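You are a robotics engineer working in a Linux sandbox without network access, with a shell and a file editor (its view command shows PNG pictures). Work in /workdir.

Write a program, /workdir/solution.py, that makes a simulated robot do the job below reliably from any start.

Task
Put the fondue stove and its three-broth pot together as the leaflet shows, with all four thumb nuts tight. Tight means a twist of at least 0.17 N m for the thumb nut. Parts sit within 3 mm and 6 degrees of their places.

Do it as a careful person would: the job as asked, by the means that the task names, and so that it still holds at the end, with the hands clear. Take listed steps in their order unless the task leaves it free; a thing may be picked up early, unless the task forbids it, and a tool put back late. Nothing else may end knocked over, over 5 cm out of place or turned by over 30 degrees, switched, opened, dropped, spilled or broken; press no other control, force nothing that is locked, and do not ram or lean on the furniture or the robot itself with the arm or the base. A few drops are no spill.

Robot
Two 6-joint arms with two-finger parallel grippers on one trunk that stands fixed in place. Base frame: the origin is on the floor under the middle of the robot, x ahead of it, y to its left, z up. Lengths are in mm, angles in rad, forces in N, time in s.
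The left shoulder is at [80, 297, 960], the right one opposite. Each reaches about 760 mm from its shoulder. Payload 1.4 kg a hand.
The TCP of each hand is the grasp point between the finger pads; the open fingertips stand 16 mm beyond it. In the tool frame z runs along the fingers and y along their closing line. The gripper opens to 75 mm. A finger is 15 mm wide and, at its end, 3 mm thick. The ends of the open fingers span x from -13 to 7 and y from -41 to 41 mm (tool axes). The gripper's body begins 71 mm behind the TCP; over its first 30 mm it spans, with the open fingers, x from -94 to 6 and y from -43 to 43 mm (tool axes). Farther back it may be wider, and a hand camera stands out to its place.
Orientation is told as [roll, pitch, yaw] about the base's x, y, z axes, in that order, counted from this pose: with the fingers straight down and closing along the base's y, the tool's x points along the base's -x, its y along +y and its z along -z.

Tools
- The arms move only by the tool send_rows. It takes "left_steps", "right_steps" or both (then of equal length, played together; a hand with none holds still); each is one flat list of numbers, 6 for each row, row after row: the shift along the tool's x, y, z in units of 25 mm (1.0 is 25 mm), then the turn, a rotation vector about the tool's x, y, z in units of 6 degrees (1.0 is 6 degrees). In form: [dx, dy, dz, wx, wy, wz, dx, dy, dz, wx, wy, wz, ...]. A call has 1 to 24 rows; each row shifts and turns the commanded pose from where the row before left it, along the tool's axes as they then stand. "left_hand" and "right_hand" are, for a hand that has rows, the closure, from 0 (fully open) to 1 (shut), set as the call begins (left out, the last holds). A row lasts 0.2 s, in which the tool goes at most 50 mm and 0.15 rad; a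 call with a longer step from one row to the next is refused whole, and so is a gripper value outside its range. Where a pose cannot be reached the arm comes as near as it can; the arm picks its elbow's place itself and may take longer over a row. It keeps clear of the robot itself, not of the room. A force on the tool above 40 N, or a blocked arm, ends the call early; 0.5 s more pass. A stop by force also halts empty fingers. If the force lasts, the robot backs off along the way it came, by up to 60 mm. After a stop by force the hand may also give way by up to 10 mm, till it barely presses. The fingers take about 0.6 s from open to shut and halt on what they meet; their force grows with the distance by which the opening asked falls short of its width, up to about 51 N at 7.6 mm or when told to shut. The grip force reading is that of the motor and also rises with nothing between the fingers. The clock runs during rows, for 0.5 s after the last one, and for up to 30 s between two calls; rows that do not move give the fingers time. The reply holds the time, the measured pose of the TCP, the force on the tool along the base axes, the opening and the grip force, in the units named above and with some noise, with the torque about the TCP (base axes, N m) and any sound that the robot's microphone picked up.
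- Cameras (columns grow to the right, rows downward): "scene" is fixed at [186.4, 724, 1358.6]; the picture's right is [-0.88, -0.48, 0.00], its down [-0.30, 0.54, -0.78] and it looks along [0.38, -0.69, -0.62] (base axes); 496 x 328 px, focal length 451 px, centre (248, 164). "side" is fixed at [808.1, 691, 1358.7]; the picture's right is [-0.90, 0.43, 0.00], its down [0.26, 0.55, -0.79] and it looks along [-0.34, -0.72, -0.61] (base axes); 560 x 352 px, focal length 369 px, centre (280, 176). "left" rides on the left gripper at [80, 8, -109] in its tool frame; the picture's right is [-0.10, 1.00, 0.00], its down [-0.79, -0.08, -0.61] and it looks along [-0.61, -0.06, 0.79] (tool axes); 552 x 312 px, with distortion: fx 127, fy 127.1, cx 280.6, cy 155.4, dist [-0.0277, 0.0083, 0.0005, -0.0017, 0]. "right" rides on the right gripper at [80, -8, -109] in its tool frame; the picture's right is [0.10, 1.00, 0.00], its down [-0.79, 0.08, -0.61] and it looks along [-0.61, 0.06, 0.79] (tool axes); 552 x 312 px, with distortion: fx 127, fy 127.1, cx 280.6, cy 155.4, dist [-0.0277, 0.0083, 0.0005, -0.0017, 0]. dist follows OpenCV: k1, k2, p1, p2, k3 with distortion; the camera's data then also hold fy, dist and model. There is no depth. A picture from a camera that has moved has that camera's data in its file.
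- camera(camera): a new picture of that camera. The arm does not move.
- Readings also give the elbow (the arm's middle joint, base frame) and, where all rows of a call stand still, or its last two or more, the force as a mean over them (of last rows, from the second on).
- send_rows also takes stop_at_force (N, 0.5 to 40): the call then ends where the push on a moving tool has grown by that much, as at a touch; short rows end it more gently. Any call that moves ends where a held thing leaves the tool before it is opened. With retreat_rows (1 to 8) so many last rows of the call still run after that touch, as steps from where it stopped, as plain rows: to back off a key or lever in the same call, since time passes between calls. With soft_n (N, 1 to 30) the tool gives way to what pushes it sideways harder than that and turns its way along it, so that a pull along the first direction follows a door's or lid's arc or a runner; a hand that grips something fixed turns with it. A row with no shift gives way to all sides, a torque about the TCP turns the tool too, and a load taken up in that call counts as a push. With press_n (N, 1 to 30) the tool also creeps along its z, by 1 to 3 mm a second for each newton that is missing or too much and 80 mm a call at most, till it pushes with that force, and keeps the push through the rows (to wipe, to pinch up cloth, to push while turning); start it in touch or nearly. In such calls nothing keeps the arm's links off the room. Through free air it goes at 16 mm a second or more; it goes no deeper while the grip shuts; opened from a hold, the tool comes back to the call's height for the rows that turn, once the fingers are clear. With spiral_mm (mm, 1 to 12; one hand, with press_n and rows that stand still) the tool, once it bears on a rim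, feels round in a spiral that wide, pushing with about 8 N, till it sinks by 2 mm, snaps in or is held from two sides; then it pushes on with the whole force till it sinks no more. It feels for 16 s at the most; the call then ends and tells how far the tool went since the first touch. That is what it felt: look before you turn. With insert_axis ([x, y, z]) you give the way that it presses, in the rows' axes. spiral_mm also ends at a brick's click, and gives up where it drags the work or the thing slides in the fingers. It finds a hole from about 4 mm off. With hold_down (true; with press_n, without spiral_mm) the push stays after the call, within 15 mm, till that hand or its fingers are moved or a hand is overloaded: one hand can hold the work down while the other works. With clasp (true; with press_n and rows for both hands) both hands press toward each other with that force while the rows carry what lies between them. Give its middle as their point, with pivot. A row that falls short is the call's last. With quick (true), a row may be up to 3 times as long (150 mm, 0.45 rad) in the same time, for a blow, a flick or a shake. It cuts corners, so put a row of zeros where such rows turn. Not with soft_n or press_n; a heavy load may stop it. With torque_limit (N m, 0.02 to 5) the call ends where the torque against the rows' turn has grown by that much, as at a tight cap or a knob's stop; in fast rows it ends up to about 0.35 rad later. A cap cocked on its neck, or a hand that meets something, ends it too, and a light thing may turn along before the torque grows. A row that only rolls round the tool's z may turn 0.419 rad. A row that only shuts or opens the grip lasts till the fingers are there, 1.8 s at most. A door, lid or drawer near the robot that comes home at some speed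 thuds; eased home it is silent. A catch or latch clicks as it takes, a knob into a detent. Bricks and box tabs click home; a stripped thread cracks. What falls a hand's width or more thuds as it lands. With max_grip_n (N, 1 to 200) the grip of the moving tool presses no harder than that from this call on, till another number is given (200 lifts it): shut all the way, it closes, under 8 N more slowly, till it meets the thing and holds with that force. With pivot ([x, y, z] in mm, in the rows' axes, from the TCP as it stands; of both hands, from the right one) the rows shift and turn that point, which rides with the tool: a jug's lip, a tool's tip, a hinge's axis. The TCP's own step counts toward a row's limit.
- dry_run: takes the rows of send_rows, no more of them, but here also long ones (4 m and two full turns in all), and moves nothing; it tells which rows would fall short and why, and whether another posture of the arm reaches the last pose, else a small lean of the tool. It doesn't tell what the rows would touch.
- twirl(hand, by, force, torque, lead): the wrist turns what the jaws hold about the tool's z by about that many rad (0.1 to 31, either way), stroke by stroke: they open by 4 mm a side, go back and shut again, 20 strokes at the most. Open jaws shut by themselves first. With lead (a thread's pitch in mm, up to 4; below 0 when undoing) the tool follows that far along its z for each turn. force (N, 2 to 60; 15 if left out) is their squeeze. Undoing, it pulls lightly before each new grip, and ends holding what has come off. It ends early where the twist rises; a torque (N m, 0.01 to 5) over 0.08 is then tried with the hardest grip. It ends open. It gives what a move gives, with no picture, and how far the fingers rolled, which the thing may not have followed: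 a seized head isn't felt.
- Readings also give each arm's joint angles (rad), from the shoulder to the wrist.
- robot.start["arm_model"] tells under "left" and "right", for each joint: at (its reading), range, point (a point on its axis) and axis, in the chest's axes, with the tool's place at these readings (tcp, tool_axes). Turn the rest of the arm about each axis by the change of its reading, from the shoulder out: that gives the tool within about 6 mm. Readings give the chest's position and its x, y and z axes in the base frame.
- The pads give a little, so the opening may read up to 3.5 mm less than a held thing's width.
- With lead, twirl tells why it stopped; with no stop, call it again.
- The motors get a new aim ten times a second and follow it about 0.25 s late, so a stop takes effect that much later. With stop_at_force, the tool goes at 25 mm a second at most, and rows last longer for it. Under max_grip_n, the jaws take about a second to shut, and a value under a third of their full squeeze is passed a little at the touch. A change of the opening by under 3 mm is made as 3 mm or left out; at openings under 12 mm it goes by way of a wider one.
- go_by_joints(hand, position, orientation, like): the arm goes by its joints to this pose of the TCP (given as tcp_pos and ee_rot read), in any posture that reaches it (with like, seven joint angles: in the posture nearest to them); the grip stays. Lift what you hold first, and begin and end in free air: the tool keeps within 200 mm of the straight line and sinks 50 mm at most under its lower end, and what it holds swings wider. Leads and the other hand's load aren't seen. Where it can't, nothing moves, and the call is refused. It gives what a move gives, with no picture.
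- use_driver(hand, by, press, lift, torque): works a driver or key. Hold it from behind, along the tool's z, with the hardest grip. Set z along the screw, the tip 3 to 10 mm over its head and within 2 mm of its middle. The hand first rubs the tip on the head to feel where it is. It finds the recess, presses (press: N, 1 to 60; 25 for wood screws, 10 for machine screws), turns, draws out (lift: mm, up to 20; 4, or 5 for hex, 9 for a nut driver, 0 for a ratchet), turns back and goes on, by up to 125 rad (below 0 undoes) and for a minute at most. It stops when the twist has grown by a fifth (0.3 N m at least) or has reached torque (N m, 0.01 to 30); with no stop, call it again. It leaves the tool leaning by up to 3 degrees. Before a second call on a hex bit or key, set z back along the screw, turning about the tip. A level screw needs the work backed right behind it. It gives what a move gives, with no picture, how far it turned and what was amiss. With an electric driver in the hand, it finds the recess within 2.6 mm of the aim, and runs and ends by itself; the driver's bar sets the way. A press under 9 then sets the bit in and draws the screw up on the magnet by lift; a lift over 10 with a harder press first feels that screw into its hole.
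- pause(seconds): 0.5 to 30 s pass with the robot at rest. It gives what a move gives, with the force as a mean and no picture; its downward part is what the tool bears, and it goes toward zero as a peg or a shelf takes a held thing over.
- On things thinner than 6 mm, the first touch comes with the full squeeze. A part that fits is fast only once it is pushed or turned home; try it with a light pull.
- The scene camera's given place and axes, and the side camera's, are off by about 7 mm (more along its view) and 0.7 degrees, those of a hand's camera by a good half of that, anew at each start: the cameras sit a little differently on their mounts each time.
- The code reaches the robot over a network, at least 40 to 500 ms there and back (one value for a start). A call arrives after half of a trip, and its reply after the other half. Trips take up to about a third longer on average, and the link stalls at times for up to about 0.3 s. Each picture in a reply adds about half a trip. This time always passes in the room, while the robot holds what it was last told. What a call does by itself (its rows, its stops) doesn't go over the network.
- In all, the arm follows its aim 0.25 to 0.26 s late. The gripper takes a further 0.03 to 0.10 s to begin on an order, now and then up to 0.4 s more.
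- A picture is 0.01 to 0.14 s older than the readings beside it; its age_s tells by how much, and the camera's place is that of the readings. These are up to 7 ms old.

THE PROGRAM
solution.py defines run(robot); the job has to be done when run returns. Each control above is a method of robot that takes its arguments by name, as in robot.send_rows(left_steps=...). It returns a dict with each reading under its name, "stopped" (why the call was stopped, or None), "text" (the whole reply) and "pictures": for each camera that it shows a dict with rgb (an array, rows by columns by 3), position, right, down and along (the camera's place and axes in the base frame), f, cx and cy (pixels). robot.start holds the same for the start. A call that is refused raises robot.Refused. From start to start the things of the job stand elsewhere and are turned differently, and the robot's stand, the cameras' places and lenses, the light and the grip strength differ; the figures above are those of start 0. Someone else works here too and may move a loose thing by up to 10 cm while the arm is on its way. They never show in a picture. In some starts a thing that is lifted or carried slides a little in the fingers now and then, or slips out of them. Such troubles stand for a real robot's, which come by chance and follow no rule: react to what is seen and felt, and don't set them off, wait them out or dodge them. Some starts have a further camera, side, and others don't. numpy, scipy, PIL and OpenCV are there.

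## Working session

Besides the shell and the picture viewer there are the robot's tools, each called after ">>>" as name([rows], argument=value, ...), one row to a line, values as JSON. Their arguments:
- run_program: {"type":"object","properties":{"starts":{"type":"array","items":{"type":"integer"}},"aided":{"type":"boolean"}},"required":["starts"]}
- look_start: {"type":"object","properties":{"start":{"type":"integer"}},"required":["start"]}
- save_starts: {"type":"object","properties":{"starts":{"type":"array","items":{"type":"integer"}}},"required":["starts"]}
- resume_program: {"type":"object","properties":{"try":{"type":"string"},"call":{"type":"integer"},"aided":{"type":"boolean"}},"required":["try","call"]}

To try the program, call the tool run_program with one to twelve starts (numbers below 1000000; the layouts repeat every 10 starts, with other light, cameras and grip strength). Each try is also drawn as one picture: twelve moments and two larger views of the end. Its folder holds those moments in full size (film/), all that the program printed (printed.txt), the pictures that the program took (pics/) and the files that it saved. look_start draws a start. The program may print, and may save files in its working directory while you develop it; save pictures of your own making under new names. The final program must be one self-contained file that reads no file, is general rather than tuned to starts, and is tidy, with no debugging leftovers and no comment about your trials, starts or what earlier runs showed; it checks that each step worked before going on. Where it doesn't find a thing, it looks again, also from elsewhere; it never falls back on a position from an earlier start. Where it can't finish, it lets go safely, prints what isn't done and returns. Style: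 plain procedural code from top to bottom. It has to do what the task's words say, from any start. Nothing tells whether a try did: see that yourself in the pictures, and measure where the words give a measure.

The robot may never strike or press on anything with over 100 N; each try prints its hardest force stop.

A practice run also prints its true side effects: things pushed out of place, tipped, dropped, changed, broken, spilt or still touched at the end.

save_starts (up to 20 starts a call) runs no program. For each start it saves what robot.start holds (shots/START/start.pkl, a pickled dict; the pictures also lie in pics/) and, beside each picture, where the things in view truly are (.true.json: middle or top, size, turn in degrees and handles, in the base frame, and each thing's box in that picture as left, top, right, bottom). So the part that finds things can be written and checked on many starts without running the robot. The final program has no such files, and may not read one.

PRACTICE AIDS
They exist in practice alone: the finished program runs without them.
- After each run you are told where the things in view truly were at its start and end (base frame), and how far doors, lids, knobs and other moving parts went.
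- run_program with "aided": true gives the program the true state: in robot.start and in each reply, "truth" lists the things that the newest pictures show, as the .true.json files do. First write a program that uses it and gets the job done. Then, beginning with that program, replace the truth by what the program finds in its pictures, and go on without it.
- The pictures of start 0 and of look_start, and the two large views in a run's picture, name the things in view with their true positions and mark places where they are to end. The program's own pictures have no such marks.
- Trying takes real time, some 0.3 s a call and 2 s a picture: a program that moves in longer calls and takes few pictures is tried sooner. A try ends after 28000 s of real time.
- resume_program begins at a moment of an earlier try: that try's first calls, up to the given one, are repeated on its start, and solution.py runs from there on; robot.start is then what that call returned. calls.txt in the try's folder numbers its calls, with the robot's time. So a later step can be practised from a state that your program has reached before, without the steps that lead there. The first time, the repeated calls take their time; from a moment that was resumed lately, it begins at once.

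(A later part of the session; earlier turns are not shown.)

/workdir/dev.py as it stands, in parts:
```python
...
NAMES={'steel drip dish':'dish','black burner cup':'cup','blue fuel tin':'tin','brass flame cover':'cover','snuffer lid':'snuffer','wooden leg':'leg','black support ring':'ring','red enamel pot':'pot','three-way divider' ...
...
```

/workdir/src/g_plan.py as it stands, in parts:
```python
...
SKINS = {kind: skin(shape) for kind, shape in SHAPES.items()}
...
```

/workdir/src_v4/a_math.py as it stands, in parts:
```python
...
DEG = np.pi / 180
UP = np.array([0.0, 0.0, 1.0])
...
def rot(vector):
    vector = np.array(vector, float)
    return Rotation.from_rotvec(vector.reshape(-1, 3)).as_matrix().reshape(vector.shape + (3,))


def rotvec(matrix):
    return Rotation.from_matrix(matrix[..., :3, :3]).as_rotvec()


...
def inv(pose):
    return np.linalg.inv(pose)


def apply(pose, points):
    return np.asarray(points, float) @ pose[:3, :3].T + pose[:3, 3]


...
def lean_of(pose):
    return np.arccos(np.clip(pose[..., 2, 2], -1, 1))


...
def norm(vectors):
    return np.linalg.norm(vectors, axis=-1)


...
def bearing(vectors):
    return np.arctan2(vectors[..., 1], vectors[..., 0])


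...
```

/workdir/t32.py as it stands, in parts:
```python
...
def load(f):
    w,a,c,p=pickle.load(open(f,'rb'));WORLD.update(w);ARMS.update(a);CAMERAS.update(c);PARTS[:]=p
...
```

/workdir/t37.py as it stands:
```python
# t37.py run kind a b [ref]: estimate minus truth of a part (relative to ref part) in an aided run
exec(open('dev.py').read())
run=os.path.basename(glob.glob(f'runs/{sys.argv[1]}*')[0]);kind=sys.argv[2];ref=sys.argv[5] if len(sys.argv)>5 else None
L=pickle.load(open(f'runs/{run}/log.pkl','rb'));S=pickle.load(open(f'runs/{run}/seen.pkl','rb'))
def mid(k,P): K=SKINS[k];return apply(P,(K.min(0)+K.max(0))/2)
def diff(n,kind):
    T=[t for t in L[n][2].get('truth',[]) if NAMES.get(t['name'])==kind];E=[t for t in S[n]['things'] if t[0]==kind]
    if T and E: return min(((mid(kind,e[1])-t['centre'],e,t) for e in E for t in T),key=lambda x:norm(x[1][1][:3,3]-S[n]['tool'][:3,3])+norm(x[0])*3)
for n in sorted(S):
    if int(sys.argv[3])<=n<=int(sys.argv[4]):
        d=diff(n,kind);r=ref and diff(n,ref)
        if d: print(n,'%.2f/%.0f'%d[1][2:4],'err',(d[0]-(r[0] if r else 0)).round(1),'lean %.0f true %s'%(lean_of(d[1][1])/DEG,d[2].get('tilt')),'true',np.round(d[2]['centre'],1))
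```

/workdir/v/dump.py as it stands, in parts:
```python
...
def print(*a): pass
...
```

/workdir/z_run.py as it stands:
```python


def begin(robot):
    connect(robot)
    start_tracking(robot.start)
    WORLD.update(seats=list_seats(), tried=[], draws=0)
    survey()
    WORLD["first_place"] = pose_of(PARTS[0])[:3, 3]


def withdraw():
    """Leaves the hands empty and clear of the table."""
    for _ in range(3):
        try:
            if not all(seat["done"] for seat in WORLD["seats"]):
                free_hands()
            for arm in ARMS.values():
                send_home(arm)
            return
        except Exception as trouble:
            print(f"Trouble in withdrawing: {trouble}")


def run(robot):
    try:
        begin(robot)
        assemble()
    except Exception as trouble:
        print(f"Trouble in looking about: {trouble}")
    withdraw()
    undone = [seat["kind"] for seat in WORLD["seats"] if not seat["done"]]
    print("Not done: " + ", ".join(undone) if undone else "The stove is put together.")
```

View /workdir/v/m2.png

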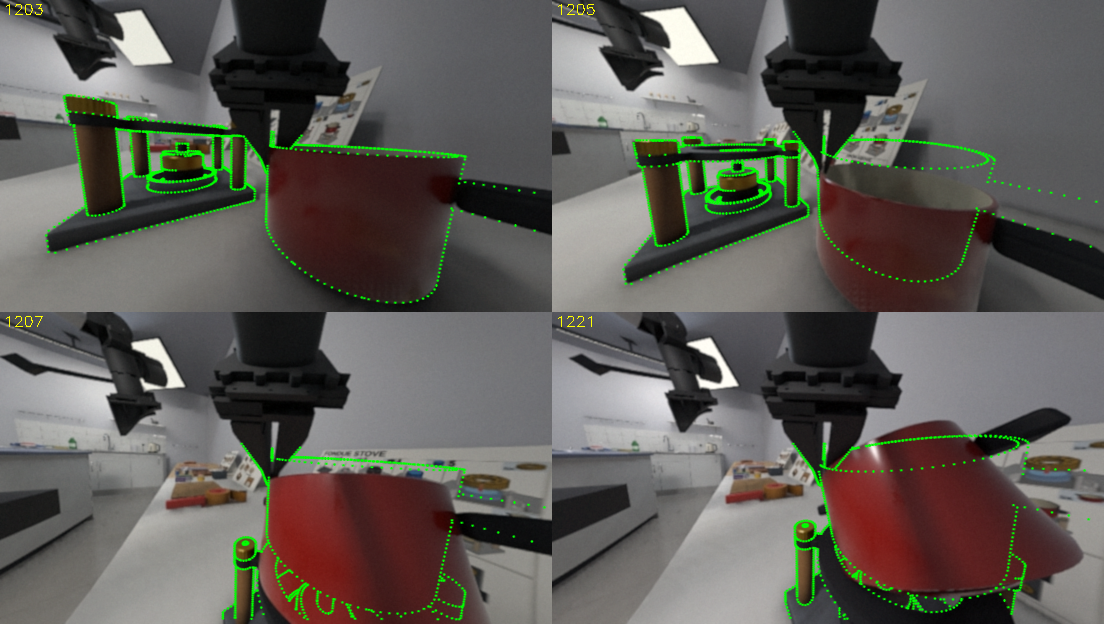

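```bash
cd /workdir && python show.py 021_start59 2 3 392:190,60,370,220 394:190,60,370,220 396:190,60,370,220 400:190,60,370,220 413:190,60,370,220 417:190,60,370,220; python t37.py 021_start59 nut 387 420 ; python t37.py 021_start59 ring 370 420; cat show.py | head -20
```

```text
387 0.93/43 err [ 5.1 -0.8  0.5] lean 0 true 0 true [403. 133. 746.]
389 0.91/37 err [ 5.4 -0.3  0.5] lean 0 true 0 true [403. 133. 746.]
392 0.71/29 err [ 6.1  0.5 -0.5] lean 0 true 0 true [403. 132. 747.]
394 0.87/30 err [ 7.9  4.4 -2.1] lean 8 true 0 true [402. 131. 779.]
396 0.82/16 err [16.3  3.1 -2.1] lean 5 true 8 true [562. -36. 892.]
400 0.83/17 err [17.4  0.8 -1.2] lean 1 true 11 true [552. -38. 876.]
413 0.80/17 err [17.3  0.9 -2.2] lean 1 true 10 true [555. -39. 864.]
417 0.77/38 err [15.9  2.8 -1.7] lean 0 true 29 true [555. -40. 860.]
419 0.10/41 err [16.5  2.8 -0.5] lean 0 true 29 true [555. -40. 860.]
377 0.97/179 err [ 3.8 -3.   0.6] lean 1 true 1 true [ 502. -100.  855.]
383 0.90/220 err [ 3.5 -2.9  0.7] lean 0 true 0 true [501. -99. 843.]
387 0.00/0 err [ 3.5 -2.9  0.4] lean 0 true 0 true [501. -99. 843.]
389 0.00/0 err [ 3.5 -2.9  0.4] lean 0 true 0 true [501. -99. 843.]
392 0.00/0 err [ 3.6 -2.9  0.4] lean 0 true 0 true [501. -99. 843.]
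394 0.00/0 err [ 3.5 -2.9  0.4] lean 0 true 0 true [501. -99. 843.]
396 0.96/200 err [ 3.1 -3.4  0.6] lean 0 true 0 true [501. -99. 843.]
400 0.84/212 err [ 3.3 -4.9  0.7] lean 0 true 0 true [501. -99. 843.]
413 0.90/189 err [ 2.7 -4.8  0.7] lean 0 true 0 true [501. -99. 843.]
417 0.90/159 err [ 2.9 -4.1  0.7] lean 0 true 0 true [501. -99. 843.]
419 0.77/164 err [ 2.9 -3.7  0.9] lean 0 true 0 true [501. -99. 843.]
# show.py run scale cols n[:l,t,r,b] ...   overlays of the believed scene on the pictures of calls n (crop in the turned picture); n- = no overlay
exec(open('dev.py').read())
run,s,cols=sys.argv[1],float(sys.argv[2]),int(sys.argv[3]);run=os.path.basename(glob.glob(f'runs/{run}*')[0])
L=loadlog(run);S=pickle.load(open(f'runs/{run}/seen.pkl','rb'));ims=[];crop=None
def logged(n):
    v=make_view(next(iter(L[n][2]['pictures'].values())));v['pose']=S[n]['pose']
    return v,[dict(kind=k,pose=P,shape=SHAPES[k] if k!='finger' else FINGERS[1 if y>0 else -1]) for k,P,_,_,y in S[n]['things']]
for a in sys.argv[4:]:
    a,_,c=a.partition(':');n=max(k for k in S if k<=int(a.rstrip('-')));crop=[int(int(x)*s) for x in c.split(',')] if c else crop
    v,T=logged(n);im=draw(v,None if a[-1]=='-' else T,s)
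    if crop: im=im[crop[1]:crop[3],crop[0]:crop[2]].copy()
    cv2.putText(im,str(n),(3,14),0,.5,(0,255,255));ims.append(im)
grid(ims,cols)
```

View /workdir/v/m.png

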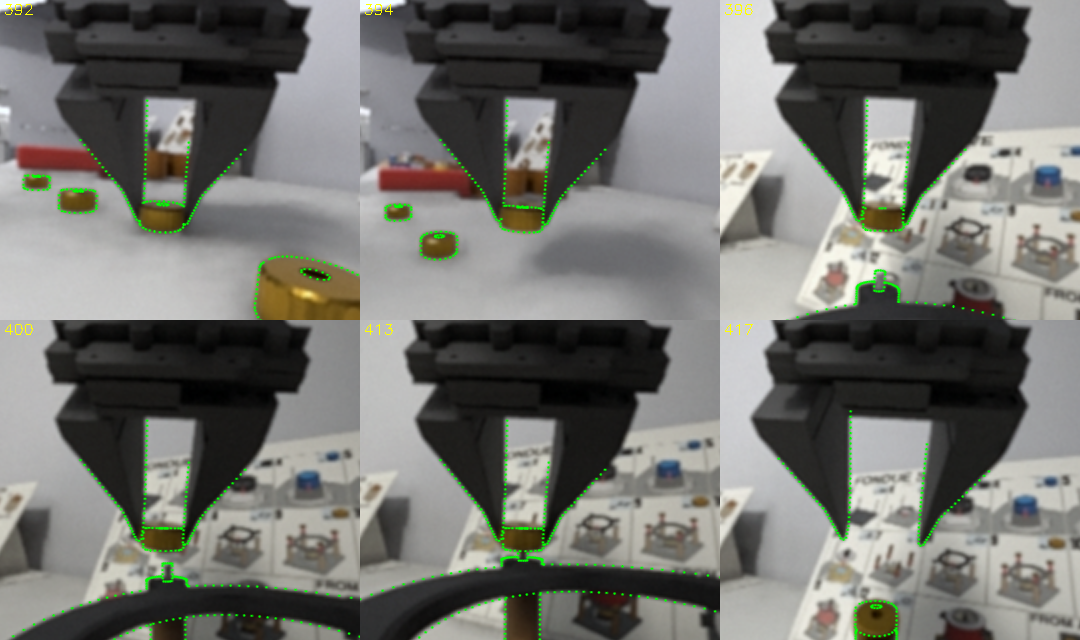

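```bash
cd /workdir && cat > t44.py <<'EOF'
# held parts: true motion and estimated motion against a rigid hold
exec(open('dev.py').read())
import re
def mid(k,P): K=SKINS[k];return apply(P,(K.min(0)+K.max(0))/2)
tot=0
for d in sorted(glob.glob(f'runs/{sys.argv[1]}*')):
    L=pickle.load(open(d+'/log.pkl','rb'));S=pickle.load(open(d+'/seen.pkl','rb'));N=[l.split() for l in open(d+'/notes.txt') if len(l.split())>2 and l.split()[0].isdigit()]
    for i,w in enumerate(N):
        if w[1]!='shut': continue
        n0,kind=int(w[0]),w[2];end=next((int(x[0]) for x in N[i+1:] if x[1] in('above','TROUBLE','parked','fit')),n0)
        ns=[n for n in sorted(S) if n0<=n<=end][:4];h=max(n for n in S if n<n0)
        near=lambda n:min((t for t in S[n]['things'] if t[0]==kind),key=lambda t:norm(t[1][:3,3]-S[n]['tool'][:3,3]))
        tr=lambda n,p:min((t for t in L[n][2].get('truth',[]) if NAMES.get(t['name'])==kind),key=lambda t:norm(t['centre']-p),default=None)
        P0=min((t for t in S[h]['things'] if t[0]==kind),key=lambda t:norm(t[1][:3,3]-S[n0]['tool'][:3,3]))[1]
        off=inv(S[n0]['tool'])@P0;row=[];big=False;tot+=1
        for n in ns:
            if not any(t[0]==kind for t in S[n]['things']): continue
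            R=S[n]['tool']@off;E=near(n);T=tr(n,mid(kind,R))
            if T is None: continue
            ax=rot(UP*(bearing(S[n]['tool'][:3,1])-90*DEG));e=(mid(kind,E[1])-mid(kind,R))@ax;a=rotvec(E[1][:3,:3]@R[:3,:3].T)@ax/DEG
            dz=T['centre'][2]-mid(kind,R)[2];tl=T.get('tilt',0)
            big|=bool(abs(dz)>3 or abs(tl-lean_of(R)/DEG)>4 or norm(e[[0,2]])>3.5 or norm(a[:2])>4)
            row.append('s%.0f T(z%.0f t%.0f/%.0f) E(%.0f %.0f %.0f r%.0f p%.0f)'%(E[2]*100,dz,tl,lean_of(R)/DEG,*e,*a[:2]))
        if big: print(d[-2:],n0,kind[:3],' | '.join(row[:3]))
print(tot)
EOF
python t44.py 021
```

```text
50 26 dis s68 T(z0 t0/0) E(5 -2 -0 r0 p-0) | s76 T(z-1 t1/1) E(1 1 0 r-0 p-0) | s79 T(z1 t0/1) E(0 1 0 r-1 p-0)
50 182 snu s63 T(z0 t0/0) E(1 0 -0 r-1 p2) | s55 T(z-1 t0/1) E(8 2 -2 r-9 p-5) | s84 T(z-0 t10/10) E(6 1 -3 r-2 p-8)
50 212 leg s100 T(z-0 t1/0) E(0 1 0 r0 p-0) | s98 T(z-2 t2/0) E(-0 1 -2 r1 p1) | s95 T(z-3 t1/1) E(-1 1 -2 r1 p1)
50 338 leg s74 T(z-1 t90/90) E(1 -4 0 r0 p0) | s73 T(z-0 t90/90) E(1 -4 1 r-0 p-0) | s81 T(z-5 t178/2) E(-0 -4 -1 r1 p0)
50 360 leg s87 T(z-0 t179/0) E(1 0 0 r-0 p-0) | s83 T(z-0 t179/0) E(1 0 -0 r-0 p-0) | s100 T(z-1 t179/1) E(0 0 -0 r-0 p1)
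50 416 rin s71 T(z11 t7/0) E(-1 2 10 r-8 p-1) | s87 T(z3 t1/1) E(-0 1 3 r-1 p-2) | s90 T(z2 t2/4) E(0 1 3 r-1 p-2)
50 701 nut s79 T(z-1 t0/0) E(-3 1 -1 r-1 p9) | s66 T(z-35 t0/0) E(3 1 -2 r-1 p10) | s83 T(z-30 t0/0) E(1 1 0 r-0 p-0)
50 1018 nut s54 T(z0 t0/0) E(-2 1 -0 r2 p4) | s53 T(z-1 t0/0) E(-1 0 -1 r-2 p9) | s63 T(z-2 t0/0) E(10 -0 -3 r-11 p5)
50 1203 pot s52 T(z1 t1/0) E(-3 3 1 r-1 p-0) | s20 T(z-29 t2/1) E(8 5 1 r-4 p-7) | s13 T(z-27 t20/2) E(-2 2 -0 r-0 p0)
51 47 dis s78 T(z1 t1/0) E(3 1 1 r-1 p0) | s88 T(z-1 t0/1) E(4 1 1 r-0 p-0) | s82 T(z-0 t0/1) E(4 1 1 r-1 p0)
51 178 snu s72 T(z0 t0/0) E(4 -0 -1 r2 p-4) | s94 T(z-0 t0/0) E(4 -0 -1 r1 p-4) | s98 T(z-1 t5/5) E(4 -0 -2 r-0 p-3)
51 598 nut s100 T(z1 t0/0) E(0 0 0 r0 p0) | s100 T(z-1 t0/0) E(0 0 0 r0 p-0) | s100 T(z-0 t0/0) E(0 0 0 r0 p0)
51 839 nut s100 T(z107 t0/0) E(1 0 0 r-0 p-0) | s100 T(z75 t0/0) E(1 0 0 r0 p-0)
51 1007 nut s52 T(z107 t0/0) E(-0 0 2 r3 p-2) | s76 T(z74 t0/0) E(0 -0 0 r0 p0) | s88 T(z-30 t0/0) E(1 -0 0 r0 p0)
51 1223 div s38 T(z0 t0/0) E(1 -1 -0 r-0 p1) | s26 T(z-0 t1/1) E(-1 1 -1 r-1 p5) | s68 T(z-4 t4/4) E(-0 -1 1 r-0 p0)
52 147 cov s86 T(z1 t0/0) E(-0 1 -0 r-0 p-0) | s95 T(z-0 t0/0) E(-0 1 -0 r0 p-2) | s99 T(z-0 t1/2) E(0 1 -1 r0 p-2)
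52 422 nut s78 T(z-1 t0/0) E(0 -1 0 r0 p0) | s83 T(z-34 t0/0) E(0 -1 -0 r0 p2) | s89 T(z-137 t0/2) E(0 -1 0 r0 p2)
52 716 nut s100 T(z0 t0/0) E(1 -1 0 r0 p0) | s100 T(z-1 t0/0) E(1 -1 -0 r0 p-0) | s100 T(z-0 t0/0) E(1 -1 -0 r0 p0)
52 1420 pot s62 T(z2 t2/0) E(-4 -2 0 r-1 p-0) | s70 T(z-1 t3/4) E(-3 -1 -0 r-0 p-1) | s80 T(z-1 t0/3) E(-2 -1 -1 r-0 p-2)
52 1498 gua s71 T(z1 t1/0) E(7 -1 0 r-0 p0) | s70 T(z-0 t1/1) E(7 -1 0 r-1 p0) | s78 T(z-0 t0/1) E(7 -1 1 r-1 p0)
53 50 tin s95 T(z-0 t0/0) E(1 -2 0 r-0 p-0) | s98 T(z-1 t1/1) E(1 -2 -0 r-0 p-1) | s89 T(z-0 t2/2) E(1 -2 -0 r0 p-2)
53 74 dis s75 T(z1 t1/0) E(1 -0 0 r-1 p0) | s93 T(z1 t1/1) E(1 -0 1 r-1 p-0) | s81 T(z0 t0/1) E(1 -0 1 r-1 p-0)
53 100 dis s62 T(z-0 t1/0) E(4 -1 -0 r-1 p0) | s73 T(z-0 t3/2) E(3 -0 0 r0 p1) | s74 T(z-0 t1/1) E(3 -0 0 r-0 p0)
53 171 tin s94 T(z-0 t0/0) E(1 -1 0 r0 p-0) | s93 T(z-1 t0/0) E(1 -1 0 r-0 p-1) | s92 T(z-1 t2/2) E(1 -1 -0 r-0 p-1)
53 268 snu s56 T(z0 t0/0) E(2 -1 -2 r1 p-8) | s71 T(z-1 t0/0) E(3 0 -1 r-3 p0) | s87 T(z-1 t1/1) E(1 -1 -1 r-0 p-2)
53 317 leg s92 T(z-0 t0/0) E(0 0 0 r-0 p0) | s88 T(z-0 t1/0) E(0 0 0 r-0 p0) | s82 T(z-1 t1/1) E(0 0 0 r-0 p-0)
53 829 nut s88 T(z0 t1/0) E(1 -0 -0 r-0 p0) | s95 T(z-2 t0/1) E(3 0 -1 r-1 p6) | s100 T(z-1 t7/7) E(3 0 -0 r-1 p5)
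53 1119 nut s78 T(z0 t0/0) E(0 1 0 r-0 p0) | s100 T(z-1 t1/1) E(4 0 -2 r0 p8) | s77 T(z-0 t8/8) E(4 1 -1 r0 p8)
53 1279 nut s100 T(z108 t0/0) E(-0 -1 -0 r0 p-0) | s100 T(z75 t0/0) E(-1 -1 -0 r0 p-1) | s98 T(z80 t0/1) E(-1 -1 -0 r0 p-1)
53 1306 nut s92 T(z108 t0/0) E(1 0 0 r0 p-0) | s87 T(z75 t0/1) E(1 0 0 r0 p-0) | s95 T(z-29 t0/1) E(2 0 0 r-0 p-1)
53 1467 pot s62 T(z1 t1/0) E(-9 -8 0 r-0 p-0) | s62 T(z-2 t4/4) E(-9 -8 1 r-0 p0) | s64 T(z-1 t2/2) E(-9 -7 -0 r-1 p1)
53 1525 div s24 T(z0 t0/0) E(-3 0 2 r-0 p-0) | s37 T(z-1 t1/1) E(-4 1 1 r-1 p1) | s65 T(z3 t2/2) E(-5 2 1 r-0 p2)
53 1571 gua s48 T(z0 t0/0) E(-6 -0 0 r-0 p-1) | s64 T(z-1 t1/1) E(-5 0 2 r0 p0) | s74 T(z0 t2/2) E(-5 1 1 r-0 p1)
53 1612 gua s72 T(z5 t9/5) E(2 -2 7 r-5 p-5) | s60 T(z4 t8/3) E(3 -1 5 r-5 p-1) | s43 T(z4 t3/7) E(13 -2 7 r-4 p-6)
54 47 dis s75 T(z1 t1/0) E(1 0 0 r1 p-0) | s84 T(z-0 t1/1) E(-0 0 1 r1 p-0) | s79 T(z2 t0/1) E(-0 0 1 r1 p0)
54 205 snu s62 T(z1 t0/0) E(5 -4 -1 r-20 p2) | s79 T(z1 t0/1) E(10 -2 -10 r-10 p1) | s98 T(z1 t11/11) E(5 0 -2 r2 p1)
54 226 snu s72 T(z0 t0/0) E(4 1 -2 r-1 p-3) | s95 T(z0 t0/0) E(0 0 -0 r-0 p-2) | s87 T(z-0 t2/2) E(1 0 -0 r-0 p-3)
54 921 nut s99 T(z-1 t0/0) E(-0 0 0 r-0 p-0) | s96 T(z-34 t0/0) E(-0 0 -0 r-0 p0) | s89 T(z-27 t0/1) E(-0 0 0 r-0 p-0)
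54 1078 nut s93 T(z0 t1/0) E(1 1 0 r0 p0) | s64 T(z-0 t1/0) E(-4 3 -2 r4 p9) | s95 T(z-1 t1/1) E(0 1 0 r-0 p1)
54 1275 div s21 T(z0 t0/0) E(4 2 3 r1 p-3) | s60 T(z0 t1/1) E(-1 -0 1 r-0 p-0) | s73 T(z2 t1/2) E(-1 -0 1 r-1 p0)
54 1331 gua s75 T(z0 t0/0) E(-2 1 0 r1 p-1) | s37 T(z-0 t1/1) E(-6 -1 13 r2 p-7) | s67 T(z0 t2/2) E(2 1 -0 r-1 p0)
55 47 dis s76 T(z0 t0/0) E(0 0 0 r-0 p-0) | s79 T(z-1 t0/1) E(0 0 0 r-0 p-0) | s71 T(z-0 t1/1) E(1 0 0 r-0 p-0)
55 118 cup s72 T(z-0 t0/0) E(0 -2 0 r-0 p-0) | s82 T(z-0 t0/0) E(1 -2 0 r-0 p-1) | s74 T(z-5 t1/2) E(1 -2 -5 r-0 p-4)
55 229 snu s74 T(z0 t1/0) E(8 -0 0 r1 p3) | s62 T(z-1 t0/0) E(18 4 -4 r-4 p-3) | s73 T(z-1 t3/3) E(15 1 -2 r-0 p-0)
55 438 nut s67 T(z0 t1/0) E(-0 0 2 r4 p-0) | s75 T(z-0 t1/0) E(-0 0 1 r4 p1) | s76 T(z-0 t4/4) E(-0 1 1 r4 p1)
55 642 nut s77 T(z0 t0/0) E(-2 -6 -1 r-3 p7) | s58 T(z-1 t1/1) E(2 -5 -1 r-3 p2) | s73 T(z-2 t1/1) E(-0 -3 0 r0 p-0)
55 803 nut s70 T(z107 t0/0) E(1 2 0 r-0 p0) | s44 T(z72 t0/1) E(-1 3 -1 r4 p5) | s73 T(z-28 t0/1) E(1 2 -1 r-2 p7)
55 850 nut s87 T(z-3 t0/2) E(1 -1 -1 r1 p-0) | s78 T(z-45 t0/2) E(1 -1 -1 r0 p1) | s87 T(z-30 t0/1) E(2 -1 -1 r-0 p1)
55 995 nut s85 T(z0 t1/0) E(-0 1 0 r0 p-0) | s92 T(z-3 t1/0) E(1 1 -1 r-1 p8) | s76 T(z-0 t8/8) E(1 1 -1 r-3 p8)
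55 1196 div s56 T(z-0 t0/0) E(-1 1 1 r-0 p-0) | s57 T(z-1 t0/0) E(-1 1 0 r-1 p-0) | s62 T(z0 t0/1) E(-3 1 0 r-1 p0)
56 126 tin s88 T(z1 t0/7) E(-2 0 2 r-5 p1) | s76 T(z-0 t2/7) E(-17 -1 5 r-3 p6) | s74 T(z-1 t1/6) E(-17 -1 5 r-2 p6)
56 213 snu s74 T(z0 t0/0) E(15 -1 -1 r-1 p2) | s80 T(z0 t1/0) E(15 -1 -1 r-1 p1) | s82 T(z0 t2/2) E(15 -1 -1 r0 p-0)
56 321 leg s90 T(z-0 t0/0) E(-4 -2 2 r-4 p10) | s72 T(z0 t0/0) E(-5 -0 2 r-3 p11) | s72 T(z-1 t11/11) E(-2 -0 2 r-1 p4)
56 462 nut s73 T(z-0 t0/0) E(0 -4 0 r-4 p-1) | s80 T(z-32 t0/1) E(-5 -5 2 r-1 p8) | s82 T(z-133 t0/9) E(-5 -5 1 r-1 p8)
56 671 nut s90 T(z0 t1/0) E(1 0 0 r-0 p-0) | s72 T(z-1 t1/0) E(0 0 -0 r0 p1) | s74 T(z-0 t1/1) E(-4 1 0 r2 p8)
56 985 nut s60 T(z0 t1/0) E(4 0 0 r-2 p0) | s81 T(z-0 t2/1) E(0 0 1 r0 p-0) | s74 T(z-2 t1/1) E(1 -0 0 r0 p1)
56 1142 pot s70 T(z0 t0/0) E(-4 -0 0 r0 p0) | s64 T(z-1 t4/4) E(-3 0 -1 r-1 p1) | s72 T(z-1 t2/2) E(-4 -1 -0 r-0 p-0)
56 1181 div s33 T(z0 t0/0) E(8 0 2 r1 p-6) | s39 T(z-0 t0/1) E(-2 2 0 r1 p1) | s81 T(z1 t1/0) E(0 2 1 r0 p-0)
56 1225 gua s78 T(z0 t0/0) E(-4 1 0 r-0 p-1) | s56 T(z0 t1/0) E(-2 0 0 r-1 p1) | s65 T(z-1 t1/0) E(-9 3 4 r-0 p4)
57 187 snu s66 T(z1 t0/0) E(4 -0 1 r-1 p2) | s59 T(z0 t0/1) E(-2 1 2 r-3 p1) | s58 T(z-0 t1/1) E(2 1 1 r3 p0)
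57 271 leg s42 T(z1 t2/0) E(-8 -1 2 r1 p-10) | s82 T(z-1 t2/0) E(-10 -1 13 r-1 p6) | s93 T(z12 t5/6) E(-11 -1 13 r0 p4)
57 409 nut s80 T(z-1 t0/0) E(4 -0 -1 r2 p2) | s75 T(z-35 t0/1) E(5 -1 -1 r1 p3) | s92 T(z-136 t0/3) E(5 -1 0 r1 p2)
57 1076 nut s66 T(z1 t0/0) E(3 0 -0 r-5 p3) | s69 T(z-1 t0/0) E(1 0 -1 r-5 p5) | s80 T(z-1 t0/1) E(1 0 -0 r0 p1)
57 1312 gua s53 T(z1 t1/0) E(-2 -1 2 r1 p-1) | s67 T(z1 t1/0) E(1 1 3 r1 p1) | s74 T(z2 t3/3) E(-2 -0 4 r1 p1)
58 47 leg s96 T(z0 t0/0) E(0 -1 0 r-0 p-0) | s95 T(z0 t0/0) E(1 -1 0 r-0 p-1) | s97 T(z-1 t1/1) E(0 -1 -1 r-0 p-0)
58 81 dis s67 T(z1 t1/0) E(-6 -1 -2 r1 p4) | s74 T(z0 t1/0) E(-0 -1 1 r1 p-0) | s80 T(z0 t1/1) E(-1 -1 1 r1 p-0)
58 117 cup s86 T(z1 t0/0) E(3 0 0 r-0 p-0) | s92 T(z0 t0/0) E(4 0 1 r-0 p-2) | s91 T(z-0 t2/2) E(5 0 0 r0 p-2)
58 219 snu s79 T(z0 t0/0) E(0 1 -0 r-2 p6) | s74 T(z-0 t0/0) E(1 1 -1 r-2 p5) | s79 T(z-1 t5/4) E(1 1 -0 r-1 p4)
58 242 snu s56 T(z0 t0/0) E(-0 0 0 r2 p1) | s88 T(z0 t1/1) E(-0 0 -2 r0 p-1) | s68 T(z-1 t1/1) E(-1 0 -1 r-8 p-7)
58 417 rin s99 T(z0 t0/0) E(-0 0 0 r-0 p0) | s97 T(z-4 t3/2) E(0 0 -2 r1 p-0) | s99 T(z-2 t2/1) E(0 0 -2 r2 p-0)
58 1100 nut s49 T(z107 t0/0) E(-2 -0 -1 r-5 p3) | s74 T(z74 t0/0) E(3 1 -3 r-5 p5) | s85 T(z-30 t0/7) E(4 1 -1 r-4 p5)
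58 1286 div s30 T(z0 t1/0) E(-2 0 3 r0 p2) | s38 T(z1 t1/1) E(-4 -0 2 r0 p-0) | s70 T(z2 t1/0) E(-5 -0 2 r-0 p-1)
58 1329 gua s61 T(z0 t0/0) E(-5 -2 0 r-0 p-0) | s67 T(z-1 t0/0) E(-3 -2 1 r-1 p1) | s58 T(z-1 t1/1) E(-4 -2 1 r-0 p2)
59 254 leg s76 T(z-0 t1/0) E(1 2 0 r0 p-0) | s92 T(z-2 t1/0) E(-9 2 4 r-1 p2) | s96 T(z2 t3/2) E(-9 1 4 r-1 p0)
59 392 nut s71 T(z0 t0/0) E(0 -1 0 r0 p-0) | s87 T(z-1 t0/0) E(6 -0 -3 r-0 p7) | s82 T(z-1 t8/8) E(13 -1 -3 r-5 p10)
59 462 nut s78 T(z-1 t0/0) E(-0 0 0 r0 p0) | s79 T(z-35 t0/0) E(-0 0 1 r0 p-0) | s85 T(z-29 t29/0) E(-0 1 1 r0 p0)
62 147 cov s85 T(z1 t0/0) E(0 1 -0 r-0 p-0) | s97 T(z-1 t0/0) E(1 1 -0 r-0 p-1) | s100 T(z-0 t2/2) E(1 1 -1 r0 p-1)
62 202 snu s79 T(z0 t0/0) E(0 0 -0 r-0 p0) | s66 T(z-0 t0/0) E(1 -0 -0 r4 p-2) | s78 T(z-1 t1/1) E(1 0 -2 r0 p-3)
62 380 rin s96 T(z-0 t0/0) E(0 0 0 r-0 p-0) | s89 T(z-3 t3/3) E(-0 0 0 r-0 p-0) | s97 T(z-1 t2/2) E(0 1 0 r-0 p-0)
62 412 nut s89 T(z-1 t0/0) E(0 -1 -0 r-0 p0) | s94 T(z-34 t0/0) E(0 -1 -0 r0 p1) | s98 T(z-135 t0/1) E(0 -1 0 r0 p2)
62 703 nut s100 T(z0 t0/0) E(0 -1 -0 r0 p0) | s100 T(z-2 t0/0) E(0 -0 -0 r0 p0) | s100 T(z-1 t0/0) E(0 -0 -0 r0 p0)
62 1400 pot s68 T(z2 t3/0) E(-4 0 3 r1 p-1) | s77 T(z-0 t2/4) E(-4 0 2 r1 p-1) | s71 T(z2 t2/4) E(-4 0 2 r1 p-1)
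62 1424 pot s58 T(z1 t1/0) E(-7 -3 -1 r-0 p1) | s59 T(z-1 t0/2) E(-6 -3 -2 r-1 p-1) | s56 T(z-0 t2/4) E(-6 -3 -2 r1 p0)
62 1500 gua s63 T(z0 t0/0) E(-4 1 -0 r-0 p-1) | s52 T(z-1 t1/1) E(-2 2 0 r0 p1) | s69 T(z-1 t1/1) E(-3 2 0 r0 p1)
67 200 snu s65 T(z0 t0/0) E(2 -1 -1 r-1 p3) | s69 T(z-0 t0/0) E(6 0 -1 r-8 p-4) | s94 T(z-1 t9/9) E(2 -1 -2 r-0 p-2)
67 271 leg s92 T(z1 t0/0) E(1 -1 -0 r0 p-6) | s72 T(z0 t1/0) E(2 -1 0 r0 p-5) | s95 T(z0 t5/5) E(2 -1 0 r1 p-6)
67 422 nut s79 T(z-1 t0/0) E(-1 2 -2 r-1 p3) | s80 T(z-34 t0/0) E(1 1 -2 r2 p5) | s63 T(z-141 t0/5) E(4 1 -1 r-1 p3)
67 675 nut s74 T(z0 t0/0) E(-1 1 -0 r0 p-0) | s90 T(z-3 t1/1) E(-1 1 -1 r-0 p2) | s84 T(z0 t3/2) E(-1 1 -0 r0 p0)
67 1039 nut s77 T(z2 t0/0) E(2 -0 2 r6 p-2) | s88 T(z1 t0/0) E(2 -0 1 r5 p-1) | s88 T(z0 t5/5) E(2 -0 1 r5 p-2)
67 1364 gua s66 T(z0 t4/6) E(-1 0 2 r-4 p-1) | s51 T(z-0 t5/7) E(-1 -1 4 r-6 p-2) | s37 T(z1 t3/5) E(-0 -0 5 r-6 p-3)
225
```

```bash
cd /workdir; ls; wc -l src/*.py z_run.py devlog.py
```

```text
calib.py
dev.py
dev_shapes0.py
devba.py
devlog.py
e1.py
e2.py
e3.py
e4.py
e5.py
e6.py
ed.py
exp_lib.py
kin.py
leaf.py
mk.sh
mont.py
nt.sh
pics
rp.py
runs
shots
show.py
solution.py
src
src_v1
src_v2
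src_v3
src_v4
st.py
start0
t1.py
t10.py
t11.py
t12.py
t13.py
t14.py
t15.py
t16.py
t17.py
t18.py
t19.py
t2.py
t20.py
t21.py
t22.py
t23.py
t24.py
t25.py
t26.py
t27.py
t28.py
t29.py
t3.py
t30.py
t31.py
t32.py
t33.py
t34.py
t35.py
t36.py
t37.py
t38.py
t39.py
t4.py
t40.py
t41.py
t42.py
t43.py
t44.py
t5.py
t6.py
t7.py
t8.py
t9.py
txt.py
up.py
v
wd.py
x1.py
x2.py
x3.py
z_run.py
   109 src/a_math.py
    46 src/b0_solids.py
    42 src/b1_shapes.py
    55 src/b2_kinds.py
   210 src/c_see.py
   223 src/d_arm.py
   203 src/e_track.py
   137 src/f_find.py
   405 src/g_plan.py
   129 src/h_survey.py
   460 src/i_work.py
    32 z_run.py
    45 devlog.py
  2096 total
```

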